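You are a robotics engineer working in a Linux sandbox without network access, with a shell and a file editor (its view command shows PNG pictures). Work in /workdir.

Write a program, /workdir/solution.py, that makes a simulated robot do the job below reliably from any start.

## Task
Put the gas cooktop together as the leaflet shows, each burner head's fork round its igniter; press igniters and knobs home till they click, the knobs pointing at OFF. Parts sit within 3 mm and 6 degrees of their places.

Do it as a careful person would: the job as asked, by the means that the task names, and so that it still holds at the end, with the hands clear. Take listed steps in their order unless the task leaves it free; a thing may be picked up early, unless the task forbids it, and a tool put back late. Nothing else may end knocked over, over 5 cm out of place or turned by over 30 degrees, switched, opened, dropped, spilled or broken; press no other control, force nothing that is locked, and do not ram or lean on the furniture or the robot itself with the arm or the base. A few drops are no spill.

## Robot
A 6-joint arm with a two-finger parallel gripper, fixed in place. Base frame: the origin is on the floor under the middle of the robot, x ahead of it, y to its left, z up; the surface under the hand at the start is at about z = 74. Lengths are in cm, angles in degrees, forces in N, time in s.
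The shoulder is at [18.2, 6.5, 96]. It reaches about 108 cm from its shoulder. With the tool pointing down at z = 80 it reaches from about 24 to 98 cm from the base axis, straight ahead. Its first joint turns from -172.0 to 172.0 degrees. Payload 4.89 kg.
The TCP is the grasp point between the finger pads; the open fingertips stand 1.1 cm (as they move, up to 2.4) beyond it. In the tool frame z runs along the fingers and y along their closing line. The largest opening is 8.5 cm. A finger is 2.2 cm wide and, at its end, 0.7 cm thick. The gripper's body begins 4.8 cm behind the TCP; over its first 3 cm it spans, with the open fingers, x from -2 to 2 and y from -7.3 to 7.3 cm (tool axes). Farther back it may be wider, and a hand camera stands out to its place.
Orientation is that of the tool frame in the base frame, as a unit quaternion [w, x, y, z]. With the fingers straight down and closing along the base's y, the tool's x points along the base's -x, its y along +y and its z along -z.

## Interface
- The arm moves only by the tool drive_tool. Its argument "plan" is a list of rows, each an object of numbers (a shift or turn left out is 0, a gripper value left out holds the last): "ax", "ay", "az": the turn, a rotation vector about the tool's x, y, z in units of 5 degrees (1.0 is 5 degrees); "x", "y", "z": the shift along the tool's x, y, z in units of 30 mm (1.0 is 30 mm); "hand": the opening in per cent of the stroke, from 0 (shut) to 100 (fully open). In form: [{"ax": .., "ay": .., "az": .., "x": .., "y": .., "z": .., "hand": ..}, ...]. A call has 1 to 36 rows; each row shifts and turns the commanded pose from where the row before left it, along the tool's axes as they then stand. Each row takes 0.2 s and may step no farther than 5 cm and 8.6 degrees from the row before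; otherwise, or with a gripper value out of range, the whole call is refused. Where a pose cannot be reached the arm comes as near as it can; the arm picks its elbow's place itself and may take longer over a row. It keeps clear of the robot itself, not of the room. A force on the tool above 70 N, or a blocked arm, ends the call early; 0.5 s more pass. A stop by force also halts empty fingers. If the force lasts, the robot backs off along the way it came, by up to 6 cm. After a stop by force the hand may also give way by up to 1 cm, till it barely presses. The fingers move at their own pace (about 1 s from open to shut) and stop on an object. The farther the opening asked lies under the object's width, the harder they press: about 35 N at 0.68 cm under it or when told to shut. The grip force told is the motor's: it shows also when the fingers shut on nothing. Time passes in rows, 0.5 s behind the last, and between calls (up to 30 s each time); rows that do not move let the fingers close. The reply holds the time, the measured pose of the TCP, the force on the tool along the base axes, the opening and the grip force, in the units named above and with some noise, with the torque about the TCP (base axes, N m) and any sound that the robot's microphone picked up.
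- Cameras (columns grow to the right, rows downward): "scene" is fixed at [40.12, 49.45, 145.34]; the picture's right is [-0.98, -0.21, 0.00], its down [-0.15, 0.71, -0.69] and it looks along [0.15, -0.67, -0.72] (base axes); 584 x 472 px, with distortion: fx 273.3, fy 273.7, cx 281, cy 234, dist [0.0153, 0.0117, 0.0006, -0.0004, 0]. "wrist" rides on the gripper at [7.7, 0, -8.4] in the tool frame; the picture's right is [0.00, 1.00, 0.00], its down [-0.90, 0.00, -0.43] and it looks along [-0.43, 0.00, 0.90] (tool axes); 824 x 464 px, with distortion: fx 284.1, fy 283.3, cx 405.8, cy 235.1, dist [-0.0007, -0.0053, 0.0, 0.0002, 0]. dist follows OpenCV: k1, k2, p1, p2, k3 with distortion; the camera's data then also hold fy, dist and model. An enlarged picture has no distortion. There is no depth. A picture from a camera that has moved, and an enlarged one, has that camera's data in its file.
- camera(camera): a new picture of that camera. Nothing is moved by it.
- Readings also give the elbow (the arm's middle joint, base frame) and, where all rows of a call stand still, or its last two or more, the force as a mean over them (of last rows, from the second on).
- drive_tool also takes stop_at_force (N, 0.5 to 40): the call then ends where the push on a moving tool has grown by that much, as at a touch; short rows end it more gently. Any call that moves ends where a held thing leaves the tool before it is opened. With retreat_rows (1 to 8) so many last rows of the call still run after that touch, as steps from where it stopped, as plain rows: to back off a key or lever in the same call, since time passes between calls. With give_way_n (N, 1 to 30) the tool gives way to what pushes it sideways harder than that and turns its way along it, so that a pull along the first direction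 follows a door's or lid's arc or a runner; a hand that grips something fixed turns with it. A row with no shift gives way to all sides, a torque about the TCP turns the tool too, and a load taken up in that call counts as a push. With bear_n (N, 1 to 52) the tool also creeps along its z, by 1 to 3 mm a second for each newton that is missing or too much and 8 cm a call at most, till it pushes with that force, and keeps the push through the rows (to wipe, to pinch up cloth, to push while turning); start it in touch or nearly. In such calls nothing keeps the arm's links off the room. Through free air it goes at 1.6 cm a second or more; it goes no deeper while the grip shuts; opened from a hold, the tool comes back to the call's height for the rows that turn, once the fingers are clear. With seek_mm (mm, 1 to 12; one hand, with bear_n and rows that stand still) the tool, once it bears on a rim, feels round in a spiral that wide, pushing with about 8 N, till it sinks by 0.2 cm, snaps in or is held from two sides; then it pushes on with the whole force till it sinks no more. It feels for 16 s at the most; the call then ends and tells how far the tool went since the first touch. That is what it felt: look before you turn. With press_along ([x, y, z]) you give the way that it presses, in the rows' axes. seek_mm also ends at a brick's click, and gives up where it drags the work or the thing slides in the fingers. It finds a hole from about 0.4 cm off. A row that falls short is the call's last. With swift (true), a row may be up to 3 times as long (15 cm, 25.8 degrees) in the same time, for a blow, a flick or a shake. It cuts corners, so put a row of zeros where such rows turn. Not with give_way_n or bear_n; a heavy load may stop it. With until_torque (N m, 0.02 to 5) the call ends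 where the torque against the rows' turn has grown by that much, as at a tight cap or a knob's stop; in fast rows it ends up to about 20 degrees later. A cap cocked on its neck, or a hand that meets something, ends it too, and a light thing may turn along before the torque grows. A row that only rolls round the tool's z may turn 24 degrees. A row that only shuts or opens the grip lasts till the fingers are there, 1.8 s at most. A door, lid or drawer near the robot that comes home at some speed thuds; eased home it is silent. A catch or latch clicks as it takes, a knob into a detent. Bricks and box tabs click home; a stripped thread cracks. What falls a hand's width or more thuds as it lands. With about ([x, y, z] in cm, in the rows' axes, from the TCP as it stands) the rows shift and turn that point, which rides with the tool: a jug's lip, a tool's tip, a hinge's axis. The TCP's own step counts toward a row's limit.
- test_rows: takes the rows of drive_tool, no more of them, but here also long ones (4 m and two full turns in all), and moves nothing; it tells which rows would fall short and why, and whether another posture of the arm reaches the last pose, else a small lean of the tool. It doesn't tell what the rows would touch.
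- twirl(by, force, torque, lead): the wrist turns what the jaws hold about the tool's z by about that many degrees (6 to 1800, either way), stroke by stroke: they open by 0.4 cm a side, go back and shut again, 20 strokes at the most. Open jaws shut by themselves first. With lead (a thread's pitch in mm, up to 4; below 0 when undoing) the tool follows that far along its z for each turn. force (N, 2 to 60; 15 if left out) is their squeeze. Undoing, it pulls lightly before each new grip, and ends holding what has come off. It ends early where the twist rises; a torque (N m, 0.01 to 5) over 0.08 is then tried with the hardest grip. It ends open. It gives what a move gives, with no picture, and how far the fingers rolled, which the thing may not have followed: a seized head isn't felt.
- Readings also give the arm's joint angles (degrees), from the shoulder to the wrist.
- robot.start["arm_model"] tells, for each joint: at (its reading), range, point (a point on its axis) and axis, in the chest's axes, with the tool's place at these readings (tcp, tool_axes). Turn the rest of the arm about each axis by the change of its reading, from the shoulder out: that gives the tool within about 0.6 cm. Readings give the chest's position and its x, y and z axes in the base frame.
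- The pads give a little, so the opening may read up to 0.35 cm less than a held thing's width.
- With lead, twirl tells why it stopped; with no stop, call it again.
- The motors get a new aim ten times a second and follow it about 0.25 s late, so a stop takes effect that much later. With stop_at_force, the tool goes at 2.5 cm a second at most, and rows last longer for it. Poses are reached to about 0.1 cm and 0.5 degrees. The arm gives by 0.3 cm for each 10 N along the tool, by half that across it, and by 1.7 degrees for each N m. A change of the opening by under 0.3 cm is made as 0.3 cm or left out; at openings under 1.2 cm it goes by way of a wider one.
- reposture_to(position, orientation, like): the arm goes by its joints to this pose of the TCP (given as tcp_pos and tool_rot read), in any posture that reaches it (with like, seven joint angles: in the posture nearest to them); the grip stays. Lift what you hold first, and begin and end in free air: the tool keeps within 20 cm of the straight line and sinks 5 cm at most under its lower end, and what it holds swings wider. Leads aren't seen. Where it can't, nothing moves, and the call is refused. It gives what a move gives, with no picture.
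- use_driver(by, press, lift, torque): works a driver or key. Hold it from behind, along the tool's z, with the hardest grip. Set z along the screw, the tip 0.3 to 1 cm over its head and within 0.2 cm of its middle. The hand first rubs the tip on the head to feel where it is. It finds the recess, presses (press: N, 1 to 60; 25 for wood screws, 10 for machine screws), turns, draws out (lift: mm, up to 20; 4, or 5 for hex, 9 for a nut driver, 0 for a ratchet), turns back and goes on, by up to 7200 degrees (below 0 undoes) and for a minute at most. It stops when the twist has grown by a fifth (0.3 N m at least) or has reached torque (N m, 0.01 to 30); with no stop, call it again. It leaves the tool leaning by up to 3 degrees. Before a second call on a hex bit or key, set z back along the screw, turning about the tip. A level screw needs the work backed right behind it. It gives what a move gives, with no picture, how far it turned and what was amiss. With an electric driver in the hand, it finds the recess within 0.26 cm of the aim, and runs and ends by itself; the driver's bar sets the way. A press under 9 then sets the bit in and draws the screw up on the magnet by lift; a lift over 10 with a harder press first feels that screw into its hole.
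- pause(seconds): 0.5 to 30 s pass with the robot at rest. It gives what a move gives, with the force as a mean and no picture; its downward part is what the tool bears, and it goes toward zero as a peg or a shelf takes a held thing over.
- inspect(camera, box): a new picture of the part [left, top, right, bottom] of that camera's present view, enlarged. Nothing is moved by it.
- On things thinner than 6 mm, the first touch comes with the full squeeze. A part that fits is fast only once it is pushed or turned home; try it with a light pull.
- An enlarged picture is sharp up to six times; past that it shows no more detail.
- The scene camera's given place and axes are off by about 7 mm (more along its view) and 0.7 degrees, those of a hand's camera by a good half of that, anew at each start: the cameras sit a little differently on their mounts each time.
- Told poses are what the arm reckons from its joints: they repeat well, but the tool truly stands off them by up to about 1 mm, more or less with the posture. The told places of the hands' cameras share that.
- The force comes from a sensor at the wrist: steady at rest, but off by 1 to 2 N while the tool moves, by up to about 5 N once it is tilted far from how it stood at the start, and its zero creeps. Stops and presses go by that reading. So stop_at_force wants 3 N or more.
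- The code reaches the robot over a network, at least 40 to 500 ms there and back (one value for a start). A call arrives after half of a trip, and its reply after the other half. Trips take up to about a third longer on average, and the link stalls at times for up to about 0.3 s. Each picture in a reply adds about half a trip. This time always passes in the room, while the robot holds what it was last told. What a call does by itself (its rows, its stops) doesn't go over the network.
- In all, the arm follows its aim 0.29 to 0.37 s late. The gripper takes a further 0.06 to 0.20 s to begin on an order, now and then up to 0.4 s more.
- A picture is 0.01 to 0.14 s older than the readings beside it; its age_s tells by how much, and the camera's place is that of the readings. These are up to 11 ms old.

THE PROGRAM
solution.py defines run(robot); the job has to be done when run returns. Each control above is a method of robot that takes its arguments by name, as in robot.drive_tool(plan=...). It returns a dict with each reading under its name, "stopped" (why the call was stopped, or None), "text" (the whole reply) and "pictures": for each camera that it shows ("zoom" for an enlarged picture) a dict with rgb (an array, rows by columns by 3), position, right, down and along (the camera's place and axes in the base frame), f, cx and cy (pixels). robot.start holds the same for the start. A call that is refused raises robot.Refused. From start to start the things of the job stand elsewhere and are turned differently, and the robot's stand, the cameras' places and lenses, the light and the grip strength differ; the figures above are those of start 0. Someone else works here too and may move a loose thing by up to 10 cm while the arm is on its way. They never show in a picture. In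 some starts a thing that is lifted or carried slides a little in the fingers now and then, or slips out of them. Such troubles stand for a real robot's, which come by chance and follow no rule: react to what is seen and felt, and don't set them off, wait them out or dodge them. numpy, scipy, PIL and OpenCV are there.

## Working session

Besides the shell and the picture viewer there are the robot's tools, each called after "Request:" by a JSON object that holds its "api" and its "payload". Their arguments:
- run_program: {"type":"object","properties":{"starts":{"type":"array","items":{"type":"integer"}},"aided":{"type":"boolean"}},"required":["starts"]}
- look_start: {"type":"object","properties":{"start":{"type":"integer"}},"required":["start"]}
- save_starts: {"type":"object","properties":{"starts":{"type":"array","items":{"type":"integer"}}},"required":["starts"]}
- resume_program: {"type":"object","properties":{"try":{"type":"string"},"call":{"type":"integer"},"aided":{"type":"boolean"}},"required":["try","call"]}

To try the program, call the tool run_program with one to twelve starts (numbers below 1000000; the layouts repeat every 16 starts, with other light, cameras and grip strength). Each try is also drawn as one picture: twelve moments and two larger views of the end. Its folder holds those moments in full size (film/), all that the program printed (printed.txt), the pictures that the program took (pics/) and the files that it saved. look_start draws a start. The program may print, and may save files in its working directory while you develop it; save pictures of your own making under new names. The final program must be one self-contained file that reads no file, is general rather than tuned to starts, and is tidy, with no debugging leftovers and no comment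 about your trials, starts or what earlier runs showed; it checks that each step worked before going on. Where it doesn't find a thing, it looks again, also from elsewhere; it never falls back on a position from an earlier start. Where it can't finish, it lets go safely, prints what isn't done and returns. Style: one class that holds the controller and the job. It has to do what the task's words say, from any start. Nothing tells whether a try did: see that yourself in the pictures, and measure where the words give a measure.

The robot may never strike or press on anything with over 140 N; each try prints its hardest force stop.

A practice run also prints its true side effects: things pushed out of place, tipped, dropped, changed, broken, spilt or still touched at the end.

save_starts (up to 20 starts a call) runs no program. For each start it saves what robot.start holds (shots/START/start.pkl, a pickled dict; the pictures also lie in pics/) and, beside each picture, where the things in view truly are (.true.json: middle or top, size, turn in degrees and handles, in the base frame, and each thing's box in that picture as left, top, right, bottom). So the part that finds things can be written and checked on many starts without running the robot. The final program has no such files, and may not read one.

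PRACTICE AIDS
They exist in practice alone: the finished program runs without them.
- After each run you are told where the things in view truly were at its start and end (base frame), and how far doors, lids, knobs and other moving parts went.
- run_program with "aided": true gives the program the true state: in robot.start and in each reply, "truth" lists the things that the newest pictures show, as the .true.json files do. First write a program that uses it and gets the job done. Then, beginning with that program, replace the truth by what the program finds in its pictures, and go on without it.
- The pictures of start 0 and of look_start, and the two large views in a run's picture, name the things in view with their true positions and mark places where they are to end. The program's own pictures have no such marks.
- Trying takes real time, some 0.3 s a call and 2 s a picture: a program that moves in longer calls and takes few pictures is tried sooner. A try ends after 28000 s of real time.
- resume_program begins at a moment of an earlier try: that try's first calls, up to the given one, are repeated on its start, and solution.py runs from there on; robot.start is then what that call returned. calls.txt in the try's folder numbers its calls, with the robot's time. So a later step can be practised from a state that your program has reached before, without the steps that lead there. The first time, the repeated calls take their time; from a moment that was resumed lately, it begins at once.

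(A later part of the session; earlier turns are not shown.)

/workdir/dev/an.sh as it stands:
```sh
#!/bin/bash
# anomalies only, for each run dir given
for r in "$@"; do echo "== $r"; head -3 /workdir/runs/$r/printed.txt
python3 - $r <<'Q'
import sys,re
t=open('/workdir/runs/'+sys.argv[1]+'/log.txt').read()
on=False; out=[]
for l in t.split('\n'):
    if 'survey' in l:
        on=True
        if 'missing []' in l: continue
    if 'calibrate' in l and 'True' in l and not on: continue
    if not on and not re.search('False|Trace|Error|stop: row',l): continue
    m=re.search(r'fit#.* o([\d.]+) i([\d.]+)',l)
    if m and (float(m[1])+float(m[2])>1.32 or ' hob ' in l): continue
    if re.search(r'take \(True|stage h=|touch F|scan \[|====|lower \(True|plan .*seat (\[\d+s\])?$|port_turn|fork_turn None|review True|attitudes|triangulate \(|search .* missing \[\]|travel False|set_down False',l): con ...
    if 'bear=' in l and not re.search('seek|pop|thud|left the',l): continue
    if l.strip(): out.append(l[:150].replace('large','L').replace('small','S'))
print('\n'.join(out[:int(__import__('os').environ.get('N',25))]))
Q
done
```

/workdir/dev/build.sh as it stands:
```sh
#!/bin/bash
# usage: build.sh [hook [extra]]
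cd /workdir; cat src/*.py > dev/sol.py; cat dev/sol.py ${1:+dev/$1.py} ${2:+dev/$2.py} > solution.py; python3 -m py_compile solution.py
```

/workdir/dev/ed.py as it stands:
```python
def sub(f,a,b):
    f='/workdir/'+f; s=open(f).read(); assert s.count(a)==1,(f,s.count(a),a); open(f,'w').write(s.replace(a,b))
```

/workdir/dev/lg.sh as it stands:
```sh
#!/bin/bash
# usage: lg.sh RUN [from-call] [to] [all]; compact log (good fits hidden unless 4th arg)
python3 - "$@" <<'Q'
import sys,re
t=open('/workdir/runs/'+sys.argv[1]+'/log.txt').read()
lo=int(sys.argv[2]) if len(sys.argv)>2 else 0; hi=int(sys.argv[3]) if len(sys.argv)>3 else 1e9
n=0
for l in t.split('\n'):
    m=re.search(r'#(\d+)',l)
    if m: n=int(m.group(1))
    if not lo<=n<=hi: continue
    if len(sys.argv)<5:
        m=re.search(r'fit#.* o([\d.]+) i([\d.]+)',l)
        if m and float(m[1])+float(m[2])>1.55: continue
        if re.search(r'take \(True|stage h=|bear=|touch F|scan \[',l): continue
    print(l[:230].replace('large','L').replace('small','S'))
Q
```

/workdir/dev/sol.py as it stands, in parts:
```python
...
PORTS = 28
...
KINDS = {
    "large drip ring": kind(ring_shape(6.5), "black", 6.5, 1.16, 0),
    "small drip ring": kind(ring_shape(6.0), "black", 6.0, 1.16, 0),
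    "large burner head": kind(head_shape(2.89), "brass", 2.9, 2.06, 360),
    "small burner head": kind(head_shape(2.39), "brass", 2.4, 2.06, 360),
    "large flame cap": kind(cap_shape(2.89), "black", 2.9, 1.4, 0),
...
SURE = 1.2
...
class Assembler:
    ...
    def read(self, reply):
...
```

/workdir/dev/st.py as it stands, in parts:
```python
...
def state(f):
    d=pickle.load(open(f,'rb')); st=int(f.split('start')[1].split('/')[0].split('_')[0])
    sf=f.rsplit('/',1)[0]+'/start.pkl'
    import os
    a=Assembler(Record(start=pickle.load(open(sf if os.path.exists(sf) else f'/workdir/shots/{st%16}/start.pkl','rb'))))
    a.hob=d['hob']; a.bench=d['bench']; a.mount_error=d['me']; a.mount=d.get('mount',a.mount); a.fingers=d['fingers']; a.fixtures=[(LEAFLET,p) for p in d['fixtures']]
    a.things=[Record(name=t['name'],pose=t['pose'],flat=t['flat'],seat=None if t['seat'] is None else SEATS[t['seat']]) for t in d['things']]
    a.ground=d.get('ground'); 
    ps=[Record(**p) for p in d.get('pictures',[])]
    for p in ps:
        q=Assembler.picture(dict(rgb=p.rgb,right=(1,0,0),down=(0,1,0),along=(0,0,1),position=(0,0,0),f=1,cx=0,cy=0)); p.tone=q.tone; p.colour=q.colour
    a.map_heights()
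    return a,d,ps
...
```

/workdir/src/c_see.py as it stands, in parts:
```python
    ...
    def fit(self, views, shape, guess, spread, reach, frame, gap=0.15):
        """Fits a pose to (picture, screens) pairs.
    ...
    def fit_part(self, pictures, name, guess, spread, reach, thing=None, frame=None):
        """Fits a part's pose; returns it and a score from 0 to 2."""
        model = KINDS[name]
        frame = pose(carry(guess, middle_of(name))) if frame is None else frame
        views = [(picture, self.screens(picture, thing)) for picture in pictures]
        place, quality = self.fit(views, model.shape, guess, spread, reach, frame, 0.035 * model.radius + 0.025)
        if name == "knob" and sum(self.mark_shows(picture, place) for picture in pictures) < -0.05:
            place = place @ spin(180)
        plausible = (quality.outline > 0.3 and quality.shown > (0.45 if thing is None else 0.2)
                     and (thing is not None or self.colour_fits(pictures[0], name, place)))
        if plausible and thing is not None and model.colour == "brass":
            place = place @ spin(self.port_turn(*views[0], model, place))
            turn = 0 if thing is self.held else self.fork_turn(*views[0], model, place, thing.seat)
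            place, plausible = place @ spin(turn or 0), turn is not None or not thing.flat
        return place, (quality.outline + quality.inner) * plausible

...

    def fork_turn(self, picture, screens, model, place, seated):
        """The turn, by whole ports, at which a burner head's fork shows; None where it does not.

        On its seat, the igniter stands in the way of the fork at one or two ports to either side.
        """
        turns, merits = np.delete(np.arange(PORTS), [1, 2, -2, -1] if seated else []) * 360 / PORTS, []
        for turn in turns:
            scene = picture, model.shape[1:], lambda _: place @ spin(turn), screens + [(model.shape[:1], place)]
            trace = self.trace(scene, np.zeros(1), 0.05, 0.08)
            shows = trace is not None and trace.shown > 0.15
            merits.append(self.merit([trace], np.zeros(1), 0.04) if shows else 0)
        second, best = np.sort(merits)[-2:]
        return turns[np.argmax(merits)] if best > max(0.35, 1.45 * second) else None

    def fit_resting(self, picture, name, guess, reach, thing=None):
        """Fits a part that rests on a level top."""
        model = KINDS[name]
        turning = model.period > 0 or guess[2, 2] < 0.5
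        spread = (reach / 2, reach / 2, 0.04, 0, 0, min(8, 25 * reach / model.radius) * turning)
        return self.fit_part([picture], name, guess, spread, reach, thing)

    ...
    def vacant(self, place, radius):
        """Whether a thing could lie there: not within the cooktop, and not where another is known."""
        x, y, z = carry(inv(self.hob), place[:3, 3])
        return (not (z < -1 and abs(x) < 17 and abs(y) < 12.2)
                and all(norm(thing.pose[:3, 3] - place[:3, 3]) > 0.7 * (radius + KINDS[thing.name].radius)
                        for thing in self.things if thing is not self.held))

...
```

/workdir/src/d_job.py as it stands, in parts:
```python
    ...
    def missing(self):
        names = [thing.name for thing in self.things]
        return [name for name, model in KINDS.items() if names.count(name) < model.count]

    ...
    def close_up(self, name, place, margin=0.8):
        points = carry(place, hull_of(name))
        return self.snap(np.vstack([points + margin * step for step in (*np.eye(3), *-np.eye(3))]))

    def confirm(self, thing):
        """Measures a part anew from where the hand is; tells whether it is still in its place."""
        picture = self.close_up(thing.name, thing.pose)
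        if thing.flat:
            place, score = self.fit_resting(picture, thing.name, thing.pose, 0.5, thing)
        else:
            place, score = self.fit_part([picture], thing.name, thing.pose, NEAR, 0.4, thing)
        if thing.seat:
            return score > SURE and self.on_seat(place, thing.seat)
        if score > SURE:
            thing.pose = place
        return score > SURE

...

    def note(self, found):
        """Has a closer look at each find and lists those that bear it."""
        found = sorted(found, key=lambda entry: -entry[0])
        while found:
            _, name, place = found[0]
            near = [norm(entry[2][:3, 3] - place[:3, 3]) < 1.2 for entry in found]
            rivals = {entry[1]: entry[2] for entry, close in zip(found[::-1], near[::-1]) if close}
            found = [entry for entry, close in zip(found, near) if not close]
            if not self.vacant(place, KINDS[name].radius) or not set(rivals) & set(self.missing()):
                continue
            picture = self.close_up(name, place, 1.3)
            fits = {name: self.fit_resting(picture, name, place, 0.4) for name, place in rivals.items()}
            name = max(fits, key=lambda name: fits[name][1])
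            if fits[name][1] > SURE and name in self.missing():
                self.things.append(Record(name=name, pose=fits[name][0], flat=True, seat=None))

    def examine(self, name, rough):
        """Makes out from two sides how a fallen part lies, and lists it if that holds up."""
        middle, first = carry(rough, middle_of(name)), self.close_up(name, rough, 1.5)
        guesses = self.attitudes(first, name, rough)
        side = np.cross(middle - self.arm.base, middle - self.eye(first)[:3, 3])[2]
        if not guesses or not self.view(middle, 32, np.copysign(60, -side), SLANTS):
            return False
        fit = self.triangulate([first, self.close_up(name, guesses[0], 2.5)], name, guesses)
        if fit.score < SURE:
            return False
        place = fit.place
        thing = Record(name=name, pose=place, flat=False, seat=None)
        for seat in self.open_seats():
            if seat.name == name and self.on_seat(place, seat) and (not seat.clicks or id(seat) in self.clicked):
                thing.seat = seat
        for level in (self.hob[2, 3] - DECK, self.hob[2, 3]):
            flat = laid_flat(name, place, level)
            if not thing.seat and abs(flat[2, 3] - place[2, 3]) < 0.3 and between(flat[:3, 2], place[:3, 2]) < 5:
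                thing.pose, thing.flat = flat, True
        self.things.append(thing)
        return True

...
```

Request:
{"api": "run_program", "payload": {"starts": [33,34,35,36,37,39]}}

```text
start 33: the program ran to its end; ended at 523 s after 314 calls; force stops 0; side effects: none; picture: runs/031_start33/film.png
truly, at the start (base frame, cm): two-burner cooktop body middle [71.1, -33.1, 77.6], turned -132.0 degrees; large drip ring middle [90.1, 11.0, 74.6], turned 66.0 degrees; large burner head middle [97.0, -24.5, 75.0], turned 19.0 degrees; large flame cap middle [86.1, -11.4, 74.7], turned -160.0 degrees; pan support middle [110.7, -10.3, 76.7], turned -112.0 degrees; chrome bezel middle [67.7, -2.5, 74.4], turned 143.0 degrees; small drip ring middle [32.0, -49.4, 74.6], turned -115.0 degrees; small burner head middle [57.1, -55.0, 75.0], turned 24.0 degrees; small flame cap middle [47.3, -44.9, 74.7], turned -108.0 degrees; pan support middle [43.3, -67.0, 76.7], turned -78.0 degrees; chrome bezel middle [64.3, -66.1, 74.4], turned -32.0 degrees; gas knob middle [75.2, -4.9, 75.5], turned -109.0 degrees; white igniter middle [64.7, -8.9, 74.6], turned -92.0 degrees; gas knob middle [44.9, -28.9, 75.5], turned 139.0 degrees; white igniter middle [56.1, -24.0, 74.6], turned -2.0 degrees; igniter holder middle [57.8, -16.6, 74.8], turned -135.0 degrees
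truly, at the end (base frame, cm): two-burner cooktop body middle [71.1, -33.1, 77.6], turned -132.0 degrees; large drip ring middle [79.4, -29.6, 79.6], turned 38.0 degrees; large burner head middle [79.5, -30.2, 81.0], turned -87.0 degrees; large flame cap middle [79.4, -29.6, 82.1], turned 172.0 degrees; pan support middle [79.4, -29.6, 81.7], turned -132.0 degrees; chrome bezel middle [70.5, -21.4, 79.4], turned 131.0 degrees; small drip ring middle [68.3, -41.7, 79.6], turned -83.0 degrees; small burner head middle [68.4, -42.3, 81.0], turned -87.0 degrees; small flame cap middle [68.4, -41.6, 82.1], turned -75.0 degrees; pan support middle [68.3, -41.6, 81.7], turned -42.0 degrees; chrome bezel middle [59.4, -33.6, 79.4], turned -15.0 degrees; gas knob middle [70.5, -21.4, 81.4], turned -132.0 degrees; white igniter middle [68.5, -44.9, 81.4], turned -134.0 degrees; gas knob middle [59.5, -33.5, 81.4], turned -132.0 degrees; white igniter middle [79.6, -33.3, 81.4], turned -104.0 degrees; gas cooktop leaflet middle [97.4, -47.4, 87.3], turned -132.0 degrees

start 34: the program ran to its end; ended at 653 s after 345 calls; force stops 0; side effects: none; picture: runs/031_start34/film.png
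truly, at the start (base frame, cm): two-burner cooktop body middle [70.0, -35.9, 77.6], turned -135.0 degrees; large drip ring middle [85.9, -1.3, 74.6], turned -33.0 degrees; large burner head middle [102.5, -27.4, 75.0], turned -7.0 degrees; large flame cap middle [91.4, -22.6, 74.7], turned 142.0 degrees; pan support middle [109.5, -13.8, 76.7], turned 133.0 degrees; chrome bezel middle [81.6, -15.8, 74.4], turned -131.0 degrees; small drip ring middle [31.5, -56.6, 74.6], turned 118.0 degrees; small burner head middle [61.6, -61.3, 75.0], turned 117.0 degrees; small flame cap middle [52.1, -51.0, 74.7], turned -49.0 degrees; pan support middle [54.1, -74.4, 76.7], turned -148.0 degrees; chrome bezel middle [44.3, -36.3, 74.4], turned 175.0 degrees; gas knob middle [72.4, -7.6, 75.5], turned -68.0 degrees; white igniter middle [49.3, -31.2, 74.6], turned 141.0 degrees; gas knob middle [42.8, -49.8, 75.5], turned 36.0 degrees; white igniter middle [51.8, -24.0, 74.6], turned -100.0 degrees
truly, at the end (base frame, cm): two-burner cooktop body middle [70.0, -35.9, 77.6], turned -135.0 degrees; large drip ring middle [78.4, -32.7, 79.6], turned -63.0 degrees; large burner head middle [78.4, -33.5, 81.0], turned -90.0 degrees; large flame cap middle [78.4, -32.7, 82.1], turned 82.0 degrees; pan support middle [78.4, -32.7, 81.7], turned 135.0 degrees; chrome bezel middle [69.9, -24.3, 79.4], turned 169.0 degrees; small drip ring middle [66.9, -44.4, 79.6], turned 149.0 degrees; small burner head middle [66.9, -45.1, 81.0], turned -90.0 degrees; small flame cap middle [66.9, -44.3, 82.1], turned 26.0 degrees; pan support middle [66.8, -44.3, 81.7], turned -135.0 degrees; chrome bezel middle [58.3, -35.9, 79.4], turned -170.0 degrees; gas knob middle [69.9, -24.3, 81.4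], turned -135.0 degrees; white igniter middle [66.8, -47.6, 81.4], turned -122.0 degrees; gas knob middle [58.3, -35.9, 81.4], turned -135.0 degrees; white igniter middle [78.4, -36.5, 81.4], turned -160.0 degrees; igniter holder middle [57.8, -23.7, 74.8], turned -135.0 degrees
truly, parts that move: red mailer right inner wall turns from 90 (shut) to 0 (open) degrees: 0 at the start, 0 to 0 on the way, 0 at the end

start 35: the program ran to its end; ended at 616 s after 354 calls; force stops 0; side effects: none; picture: runs/031_start35/film.png
truly, at the start (base frame, cm): two-burner cooktop body middle [69.9, -31.4, 77.6], turned -134.0 degrees; large drip ring middle [96.6, 14.5, 74.6], turned -166.0 degrees; large burner head middle [88.8, -15.3, 75.0], turned -148.0 degrees; large flame cap middle [81.0, 7.1, 74.7], turned 144.0 degrees; pan support middle [101.8, -7.8, 76.7], turned -50.0 degrees; chrome bezel middle [66.7, -6.7, 74.4], turned -157.0 degrees; small drip ring middle [23.1, -47.7, 74.6], turned -102.0 degrees; small burner head middle [47.0, -40.6, 75.0], turned 109.0 degrees; small flame cap middle [41.7, -51.7, 74.7], turned -76.0 degrees; pan support middle [52.2, -64.5, 76.7], turned 24.0 degrees; chrome bezel middle [41.7, -30.1, 74.4], turned -116.0 degrees; gas knob middle [82.4, -7.5, 75.5], turned -119.0 degrees; white igniter middle [60.2, -16.1, 74.6], turned 163.0 degrees; gas knob middle [32.4, -39.1, 75.5], turned 54.0 degrees; white igniter middle [52.6, -20.4, 74.6], turned -27.0 degrees; igniter holder middle [54.2, -13.1, 74.8], turned -135.0 degrees
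truly, at the end (base frame, cm): two-burner cooktop body middle [69.9, -31.4, 77.6], turned -134.0 degrees; large drip ring middle [78.2, -28.1, 79.6], turned 166.0 degrees; large burner head middle [78.2, -28.7, 81.0], turned -89.0 degrees; large flame cap middle [78.2, -28.0, 82.1], turned 100.0 degrees; pan support middle [78.2, -28.0, 81.7], turned -44.0 degrees; chrome bezel middle [69.6, -19.8, 79.4], turned -170.0 degrees; small drip ring middle [66.8, -39.9, 79.6], turned -55.0 degrees; small burner head middle [66.9, -40.6, 81.0], turned -89.0 degrees; small flame cap middle [66.9, -39.9, 82.1], turned -45.0 degrees; pan support middle [66.9, -40.0, 81.7], turned 46.0 degrees; chrome bezel middle [58.2, -31.6, 79.4], turned -99.0 degrees; gas knob middle [69.5, -19.7, 81.4], turned -134.0 degrees; white igniter middle [66.9, -43.1, 81.4], turned -58.0 degrees; gas knob middle [58.2, -31.6, 81.4], turned -134.0 degrees; white igniter middle [78.3, -31.8, 81.4], turned -105.0 degrees; gas cooktop leaflet middle [94.9, -45.4, 87.3], turned -140.0 degrees
truly, parts that move: red mailer right inner wall turns from 90 (shut) to 0 (open) degrees: 0 at the start, 0 to 0 on the way, 0 at the end; red mailer right wall top turns from 90 (shut) to 0 (open) degrees: 0 at the start, 0 to 0 on the way, 0 at the end

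start 36: the program ran to its end; ended at 572 s after 344 calls; force stops 0; side effects: none; picture: runs/031_start36/film.png
truly, at the start (base frame, cm): two-burner cooktop body middle [81.0, -38.4, 77.6], turned 52.0 degrees; large drip ring middle [100.4, 7.9, 74.6], turned -179.0 degrees; large burner head middle [100.1, -23.1, 75.0], turned 154.0 degrees; large flame cap middle [93.4, -16.5, 74.7], turned 122.0 degrees; pan support middle [112.4, -9.5, 76.7], turned -55.0 degrees; chrome bezel middle [88.1, -4.1, 74.4], turned 51.0 degrees; small drip ring middle [44.4, -47.4, 74.6], turned 146.0 degrees; small burner head middle [57.9, -52.3, 75.0], turned -36.0 degrees; small flame cap middle [76.3, -68.3, 74.7], turned 17.0 degrees; pan support middle [53.8, -75.9, 76.7], turned -38.0 degrees; chrome bezel middle [52.7, -35.1, 74.4], turned -104.0 degrees; gas knob middle [79.7, -6.6, 75.5], turned 73.0 degrees; white igniter middle [88.7, -12.9, 74.6], turned -132.0 degrees; gas knob middle [59.4, -29.1, 75.5], turned 104.0 degrees; white igniter middle [67.3, -27.3, 74.6], turned 96.0 degrees; igniter holder middle [68.4, -20.2, 74.8], turned -135.0 degrees
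truly, at the end (base frame, cm): two-burner cooktop body middle [81.0, -38.4, 77.6], turned 52.0 degrees; large drip ring middle [73.0, -42.5, 79.6], turned -172.0 degrees; large burner head middle [72.9, -41.8, 81.0], turned 97.0 degrees; large flame cap middle [73.0, -42.5, 82.1], turned 69.0 degrees; pan support middle [83.1, -29.6, 81.7], turned -128.0 degrees; chrome bezel middle [92.5, -37.0, 79.4], turned 42.0 degrees; small drip ring middle [83.1, -29.6, 79.6], turned -178.0 degrees; small burner head middle [83.1, -28.9, 81.0], turned 97.0 degrees; small flame cap middle [83.1, -29.7, 82.1], turned 24.0 degrees; pan support middle [73.1, -42.5, 81.7], turned -38.0 degrees; chrome bezel middle [82.4, -49.9, 79.4], turned -97.0 degrees; gas knob middle [92.6, -37.0, 81.4], turned 52.0 degrees; white igniter middle [82.7, -26.4, 81.4], turned -175.0 degrees; gas knob middle [82.4, -49.9, 81.4], turned 52.0 degrees; white igniter middle [72.6, -38.8, 81.4], turned 118.0 degrees; igniter holder middle [68.4, -20.2, 74.8], turned -135.0 degrees
truly, parts that move: red mailer right inner wall turns from 90 (shut) to 0 (open) degrees: 0 at the start, 0 to 0 on the way, 0 at the end

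start 37: the program ran to its end; ended at 629 s after 348 calls; force stops 0; side effects: none; picture: runs/031_start37/film.png
truly, at the start (base frame, cm): two-burner cooktop body middle [66.5, -25.3, 77.6], turned -135.0 degrees; large drip ring middle [83.8, 5.7, 74.6], turned 130.0 degrees; large burner head middle [91.1, -16.2, 75.0], turned 148.0 degrees; large flame cap middle [63.8, -1.9, 74.7], turned -26.0 degrees; pan support middle [106.9, -8.4, 76.7], turned -2.0 degrees; chrome bezel middle [80.8, -8.5, 74.4], turned 76.0 degrees; small drip ring middle [30.5, -54.1, 74.6], turned -25.0 degrees; small burner head middle [48.4, -44.8, 75.0], turned -64.0 degrees; small flame cap middle [71.5, -45.8, 74.7], turned -79.0 degrees; pan support middle [48.5, -64.3, 76.7], turned -49.0 degrees; chrome bezel middle [39.0, -41.3, 74.4], turned 127.0 degrees; gas knob middle [74.9, -1.6, 75.5], turned 120.0 degrees; white igniter middle [54.6, -6.5, 74.6], turned -40.0 degrees; gas knob middle [36.1, -31.6, 75.5], turned -66.0 degrees; white igniter middle [50.3, -9.6, 74.6], turned -159.0 degrees; igniter holder middle [54.2, -13.1, 74.8], turned -135.0 degrees
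truly, at the end (base frame, cm): two-burner cooktop body middle [66.5, -25.3, 77.6], turned -135.0 degrees; large drip ring middle [74.9, -22.1, 79.6], turned 100.0 degrees; large burner head middle [74.9, -22.9, 81.0], turned -90.0 degrees; large flame cap middle [74.9, -22.1, 82.1], turned -40.0 degrees; pan support middle [74.9, -22.2, 81.7], turned -45.0 degrees; chrome bezel middle [66.4, -13.6, 79.4], turned 15.0 degrees; small drip ring middle [63.2, -33.7, 79.6], turned 20.0 degrees; small burner head middle [63.3, -34.5, 81.0], turned -90.0 degrees; small flame cap middle [63.4, -33.8, 82.1], turned -79.0 degrees; pan support middle [63.3, -33.7, 81.7], turned -45.0 degrees; chrome bezel middle [54.7, -25.2, 79.4], turned 142.0 degrees; gas knob middle [66.4, -13.7, 81.4], turned -136.0 degrees; white igniter middle [74.9, -25.9, 81.4], turned -137.0 degrees; gas knob middle [54.8, -25.2, 81.4], turned -135.0 degrees; white igniter middle [63.3, -37.0, 81.4], turned -135.0 degrees; igniter holder middle [54.2, -13.1, 74.8], turned -135.0 degrees

start 39: the program ran to its end; ended at 1309 s after 466 calls; force stops 0; side effects: none; picture: runs/031_start39/film.png
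truly, at the start (base frame, cm): two-burner cooktop body middle [70.0, -21.8, 77.6], turned -135.0 degrees; large drip ring middle [96.1, 17.9, 74.6], turned 8.0 degrees; large burner head middle [98.4, -14.1, 75.0], turned -165.0 degrees; large flame cap middle [92.2, -7.2, 74.7], turned 134.0 degrees; pan support middle [107.9, 0.7, 76.7], turned 145.0 degrees; chrome bezel middle [81.5, 0.4, 74.4], turned -102.0 degrees; small drip ring middle [33.6, -33.6, 74.6], turned -25.0 degrees; small burner head middle [57.7, -41.0, 75.0], turned 129.0 degrees; small flame cap middle [69.3, -60.7, 74.7], turned -20.0 degrees; pan support middle [46.3, -52.1, 76.7], turned -138.0 degrees; chrome bezel middle [51.4, -34.1, 74.4], turned 145.0 degrees; gas knob middle [74.3, 4.2, 75.5], turned -77.0 degrees; white igniter middle [54.7, -8.5, 74.6], turned 6.0 degrees; gas knob middle [45.5, -20.0, 75.5], turned 74.0 degrees; white igniter middle [51.2, -16.4, 74.6], turned -78.0 degrees; igniter holder middle [57.8, -9.6, 74.8], turned -135.0 degrees
truly, at the end (base frame, cm): two-burner cooktop body middle [70.0, -21.8, 77.6], turned -135.0 degrees; large drip ring middle [78.4, -18.6, 79.6], turned -22.0 degrees; large burner head middle [78.4, -19.4, 81.0], turned -90.0 degrees; large flame cap middle [78.4, -18.7, 82.1], turned 104.0 degrees; pan support middle [78.4, -18.6, 81.7], turned 135.0 degrees; chrome bezel middle [69.9, -10.1, 79.4], turned -131.0 degrees; small drip ring middle [66.8, -30.2, 79.6], turned 5.0 degrees; small burner head middle [66.8, -30.9, 81.0], turned -90.0 degrees; small flame cap middle [66.8, -30.2, 82.1], turned 55.0 degrees; pan support middle [66.9, -30.3, 81.7], turned -135.0 degrees; chrome bezel middle [58.3, -21.7, 79.4],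 turned -110.0 degrees; gas knob middle [69.9, -10.1, 81.4], turned -135.0 degrees; white igniter middle [66.8, -33.5, 81.4], turned 31.0 degrees; gas knob middle [58.3, -21.7, 81.4], turned -136.0 degrees; white igniter middle [78.4, -22.4, 81.4], turned -148.0 degrees; igniter holder middle [57.8, -9.6, 74.8], turned -135.0 degrees
```

```bash
cd /workdir; dev/an.sh 031_start{33,34,35,36,37,39}
```

```text
== 031_start33

== 031_start34
#97 plan igniter at (11.2 -18.7 -4.41 tilt 90) cost 2.9 w1.2 tilt 0->0 open 3.0 STAGE (10.6 -18.3 -4.40 tilt 90) 
#134 plan L burner head at (-28.7 16.4 -4.99 tilt 0) cost 3.4 w5.8 tilt 50->50 open 7.6 STAGE (-36.0 -2.7 -5.00 tilt 0) 
#136 fork_turn 257.14285714285717 
#136 take (False, 'w', 1.16) 
   fit#296 knob d=(-0.03 0.02 0.00|0.0 0.0 -0.1) o0.00 i0.00 s1.00 g0.01 mark -0.01
   fit#298 knob d=(0.00 -0.00 0.00|0.0 0.0 -0.7) o0.00 i0.00 s1.00 g0.02 mark 0.00
   fit#300 knob d=(-0.04 0.04 -0.00|0.0 0.0 0.6) o0.00 i0.00 s1.00 g0.04 mark -0.00
#300 lose LOST knob at (29.0 -9.6 -5.03 tilt 0) 
#300 verify False 
#300 take (False, 'w', 1.2) 
#302 examine False 
== 031_start35
#75 plan igniter at (-4.2 -18.3 -4.41 tilt 90) cost 2.9 w1.2 tilt 0->0 open 1.8 STAGE (10.5 -18.2 -4.40 tilt 90) 
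   fit#114 igniter d=(-0.00 0.14 -0.03|1.9 -0.0 0.0) o0.33 i0.27 s1.00 g0.05 
   fit#116 igniter d=(0.00 0.15 -0.02|-0.4 0.0 -0.0) o0.22 i0.28 s1.00 g0.02 
   fit#118 igniter d=(-0.00 0.38 0.05|-3.3 0.0 -0.0) o0.35 i0.62 s1.00 g0.05 
#118 lose LOST igniter at (10.5 -18.2 -4.40 tilt 90) 
#118 verify False 
#118 take (False, 'w', 1.21) 
#122 examine ('(10.2 -18.9 -4.40 tilt 90)', 'flat', '') [6s]
   #237  stop: row 8: the held thing left the tool F [-0.4, 0.5, -0.2] w 0.55 z 86.48 
#240 lose LOST pan support at (27.9 8.2 1.40 tilt 0) 
== 031_start36
#73 plan igniter at (0.9 17.8 -4.43 tilt 90) cost 2.9 w1.2 tilt 0->0 open 3.0 STAGE (-11.2 18.0 -4.40 tilt 90) 
#110 plan igniter at (24.4 9.5 -4.40 tilt 90) cost 3.0 w1.2 tilt 0->0 open 3.0 STAGE (25.6 12.4 -4.40 tilt 90) 
== 031_start37
   #49  stop: row 5: the held thing left the tool F [-0.1, 0.2, -0.5] w 0.0 z 81.16 
#52 lose LOST L drip ring at (-31.0 -8.0 -0.70 tilt 0) 
   #209  stop: row 5: the held thing left the tool F [1.5, -0.5, 0.0] w 0.0 z 81.99 
#212 lose LOST pan support at (-34.1 14.1 -3.47 tilt 1) 
#341 fork_turn 321.42857142857144 
== 031_start39
#63 survey missing ['L burner head'] [74s]
#65 scan_fallen ('L burner head', []) [12s]
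#67 scan_fallen ('L burner head', []) [11s]
#69 scan_fallen ('L burner head', []) [12s]
#71 scan_fallen ('L burner head', []) [12s]
#73 scan_fallen ('L burner head', [(1.01, 2.0, '(22.2 5.8 -2.52 tilt 179)'), (0.96, 1.6, '(21.8 5.5 -1.30 tilt 172)'), (1.05, 0.6, '(18.5 3.5 -4.3
#76 triangulate 0 [5s]
#76 examine False [10s]
#80 triangulate 0 
#80 examine False [3s]
#82 scan_fallen ('L burner head', []) [11s]
#84 scan_fallen ('L burner head', []) [12s]
#87 scan_fallen ('L burner head', [(1.36, 1.5, '(22.5 5.3 -2.35 tilt 169)'), (1.34, 1.3, '(22.5 5.2 -1.87 tilt 166)'), (0.83, 0.6, '(22.4 5.6 -0.4
#90 examine False [9s]
#92 scan_fallen ('L burner head', [(1.73, 2.4, '(-26.4 15.6 -5.14 tilt 30)'), (1.4, 2.1, '(-26.1 14.8 -3.76 tilt 29)'), (1.28, 1.6, '(-25.3 13.3 -
#95 triangulate 0 [5s]
#95 examine False [10s]
   fit#98 L burner head d=(0.03 -0.03 -0.00|0.0 0.0 0.6) o0.46 i0.38 s0.85 g0.02 
#98 scan_fallen ('L burner head', [(1.26, 1.5, '(24.9 3.8 0.77 tilt 40)'), (1.04, 1.4, '(22.7 5.0 -2.36 tilt 176)'), (0.98, 1.1, '(23.2 1.0 2.47 t
#101 examine False [9s]
#105 examine False [9s]
#109 triangulate 0 [5s]
#109 examine False [9s]
#111 scan_fallen ('L burner head', [(1.41, 2.8, '(-26.5 12.9 -2.84 tilt 5)'), (0.94, 1.6, '(-27.2 10.5 -0.04 tilt 18)'), (0.96, 1.5, '(-27.3 8.3 2
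#114 triangulate 0 [5s]
```

```bash
cd /workdir; dev/lg.sh 031_start39 0 63 all | grep -i "leaflet\|calib\|L burner" | cut -c1-200 | head -20; N=200 dev/an.sh 031_start39 | tail -n +28 | grep -v "triangulate 0\|\[\])" | cut -c1-130 | head -40; dev/lg.sh 029_start8 0 15 all | grep -i "leaflet";dev/lg.sh 020_start7 0 15 all | grep -i "leaflet"
```

```text
#5 find_leaflet ['(1.25 24.10 -5.00|-28.0 -0.6 2.4)'] 
#15 calibrate (True, '(69.98 -21.88 78.91|-0.0 -0.0 -135.0)', '(-0.19 0.17 -0.02|0.1 -0.4 0.1)', array([ 7.65,  0.01, -8.51]), array([ 0.09, -0.03,  0.04])) 
#35 scan [(1.79, 'S drip ring'), (1.2, 'L burner head'), (1.95, 'S burner head'), (1.34, 'pan support')] [6s]
   fit#36 L burner head d=(-0.06 0.06 -0.00|0.0 0.0 -1.0) o0.36 i0.39 s0.87 g0.03 
#63 survey missing ['L burner head'] [74s]
#118 examine False [10s]
#120 scan_fallen ('L burner head', [(1.33, 2.3, '(-27.0 14.7 -4.97 tilt 40)'), (1.23, 2.0, '(-23.6 14.2 -2.31 tilt 12)'), (1.09, 1
#123 examine False [11s]
#127 examine False [10s]
#130 disturbed ['S burner head'] 
#130 scan_fallen ('L burner head', [(1.73, 3.2, '(-26.4 15.5 -4.92 tilt 27)'), (1.34, 3.0, '(-26.6 14.6 -3.55 tilt 27)'), (0.96, 1
#133 examine False [10s]
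#137 examine False [10s]
   fit#138 S burner head d=(-0.02 0.01 0.00|0.0 0.0 -0.6) o0.63 i0.35 s1.00 g0.04 
   fit#140 S burner head d=(-0.02 0.22 0.00|0.0 0.0 -4.5) o0.72 i0.39 s1.00 g0.03 
   fit#142 S burner head d=(-0.03 0.15 0.01|0.0 0.0 -2.5) o0.57 i0.37 s1.00 g0.02 
#142 lose LOST S burner head at (-25.8 14.4 -4.99 tilt 0) 
#142 verify False 
#145 scan_fallen ('L burner head', [(1.12, 1.3, '(68.2 13.8 -0.32 tilt 149)'), (1.05, 0.8, '(70.1 14.3 -3.00 tilt 136)')]) [12s]
#146 examine False [6s]
   fit#151 S burner head d=(-0.08 -0.02 0.02|0.0 0.0 0.1) o0.69 i0.45 s1.00 g0.03 
#185 plan igniter at (1.0 -20.1 -4.41 tilt 90) cost inf  
#205 plan igniter at (1.0 -20.1 -4.41 tilt 90) cost inf  
#205 way_out ('(1.88 -20.67 -1.41|161.8 78.9 -0.0)', array([-0.55, -0.71])) 
#216 lose LOST igniter at (0.4 -20.7 -4.35 tilt 90) 
#216 roll_out True 
#220 examine ('(0.5 -20.6 -4.40 tilt 90)', 'flat', '') [6s]
#220 plan igniter at (0.5 -20.6 -4.40 tilt 90) cost inf  
#220 way_out ('(1.76 -20.81 -1.40|162.3 77.8 -0.0)', array([-0.63, -0.78])) 
#231 lose LOST igniter at (-0.1 -21.4 -4.37 tilt 90) 
#231 roll_out True 
#235 examine ('(-0.1 -21.3 -4.40 tilt 90)', 'flat', '') [6s]
#235 plan igniter at (-0.1 -21.3 -4.40 tilt 90) cost 2.9 w1.2 tilt 15->15 open 2.2 STAGE (22.1 -14.3 -4.40 tilt 90) 
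   #265 bear=8 seek=3 stop: row 8: it sank and bears again, or is held from two sides F [0.0, -0.6, 0.9] w 1.15 z 82.99 
#5 find_leaflet ['(-1.44 18.80 -5.00|-28.0 -0.9 3.5)'] 
#5 find_leaflet ['(0.84 23.82 -5.00|-28.0 -0.5 2.2)'] 
```

```bash
cd /workdir; dev/lg.sh 031_start39 16 45 all | grep -i "head\|scan" | cut -c1-250 | head -20
```

```text
#18 scan [(1.39, 'S flame cap'), (1.42, 'igniter'), (1.41, 'igniter'), (1.41, 'igniter'), (1.15, 'igniter'), (1.06, 'igniter'), (1.73, 'bezel'), (1.93, 'knob'), (1.93, 'knob'), (1.83, 'knob'), (1.82, 'holder')] [7s]
#26 scan [(1.45, 'L drip ring'), (1.73, 'S burner head'), (1.86, 'L flame cap'), (1.7, 'S flame cap'), (1.74, 'bezel')] [4s]
   fit#29 S burner head d=(0.06 0.17 0.01|0.0 0.0 -4.1) o0.70 i0.54 s0.65 g0.03 
#32 scan [(1.77, 'pan support')] [6s]
#35 scan [(1.79, 'S drip ring'), (1.2, 'L burner head'), (1.95, 'S burner head'), (1.34, 'pan support')] [6s]
   fit#36 L burner head d=(-0.06 0.06 -0.00|0.0 0.0 -1.0) o0.36 i0.39 s0.87 g0.03 
   fit#36 S burner head d=(-0.02 -0.03 0.03|0.0 0.0 0.8) o0.99 i0.95 s0.96 g0.03 
#40 scan [(1.77, 'S burner head'), (1.06, 'S burner head'), (1.86, 'S flame cap')] [5s]
#43 scan [] [4s]
#45 scan [(1.87, 'S burner head')] [4s]
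```

```bash
cd /workdir; python3 - <<'E'
import sys,re; sys.path.insert(0,'dev')
from ed import sub
s=open('src/d_job.py').read()
a=s.index('    def note(self'); b=s.index('    def examine(self')
s=s[:a]+'''    def enter(self, name, place, flat, score):
        """Lists a part; where that makes one too many, the loose one that showed least well is struck off."""
        thing = Record(name=name, pose=place, flat=flat, seat=None, score=score)
        self.things.append(thing)
        same = [other for other in self.things if other.name == name]
        if len(same) > KINDS[name].count:
            weakest = min((other for other in same if not other.seat), key=lambda other: other.score)
            self.things = [other for other in self.things if other is not weakest]
        return thing

    def note(self, found):
        """Has a closer look at each find, in both sizes where there are two, and lists those that bear it."""
        found = sorted(found, key=lambda entry: -entry[0])
        while found:
            _, name, place = found[0]
            near = [norm(entry[2][:3, 3] - place[:3, 3]) < 1.2 for entry in found]
            rivals = {other: entry[2] for entry, close in zip(found[::-1], near[::-1]) if close
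                      for other in KINDS if other.split()[-1] == entry[1].split()[-1]}
            found = [entry for entry, close in zip(found, near) if not close]
            if not self.vacant(place, KINDS[name].radius) or not set(rivals) & set(self.missing()):
                continue
            picture = self.close_up(max(rivals, key=lambda name: KINDS[name].radius), place, 1.0)
            fits = {name: self.fit_resting(picture, name, place, 0.4) for name, place in rivals.items()}
            name = max(fits, key=lambda name: fits[name][1])
            if fits[name][1] > SURE:
                self.enter(name, fits[name][0], True, fits[name][1])

'''+s[b:]
open('src/d_job.py','w').write(s)
sub('src/d_job.py','''        thing = Record(name=name, pose=place, flat=False, seat=None)
        for seat''','''        thing = self.enter(name, place, False, fit.score)
        for seat''')
sub('src/d_job.py','''                thing.pose, thing.flat = flat, True
        self.things.append(thing)
''','''                thing.pose, thing.flat = flat, True
''')
sub('src/d_job.py','''            thing.pose = place
        return score > SURE''','''            thing.pose, thing.score = place, max(score, thing.score)
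        return score > SURE''')
sub('src/c_see.py','''            turn = 0 if thing is self.held else self.fork_turn(*views[0], model, place, thing.seat)
''','''            capped = any(other.seat and other.name == name.replace("burner head", "flame cap")
                         for other in self.things)
            turn = 0 if thing is self.held or (thing.seat and capped) else self.fork_turn(*views[0], model, place)
''')
sub('src/c_see.py','''    def fork_turn(self, picture, screens, model, place, seated):
        """The turn, by whole ports, at which a burner head's fork shows; None where it does not.

        On its seat, the igniter stands in the way of the fork at one or two ports to either side.
        """
        turns, merits = np.delete(np.arange(PORTS), [1, 2, -2, -1] if seated else []) * 360 / PORTS, []
''','''    def fork_turn(self, picture, screens, model, place):
        """The turn, by whole ports, at which a burner head's fork shows; None where it does not."""
        turns, merits = np.arange(PORTS) * 360 / PORTS, []
''')
sub('dev/x_res.py',"flat=t['flat'],","flat=t['flat'],score=1.8,")
sub('dev/st.py',"flat=t['flat'],","flat=t['flat'],score=1.8,")
E
dev/build.sh hook_dbg; grep -n "close_up(" src/d_job.py | head -20
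```

```text
21:    def close_up(self, name, place, margin=0.8):
27:        picture = self.close_up(thing.name, thing.pose)
67:            picture = self.close_up(max(rivals, key=lambda name: KINDS[name].radius), place, 1.0)
75:        middle, first = carry(rough, middle_of(name)), self.close_up(name, rough, 1.5)
80:        fit = self.triangulate([first, self.close_up(name, guesses[0], 2.5)], name, guesses)
325:            picture = self.close_up(thing.name, self.tool @ thing.in_hand, margin)
```

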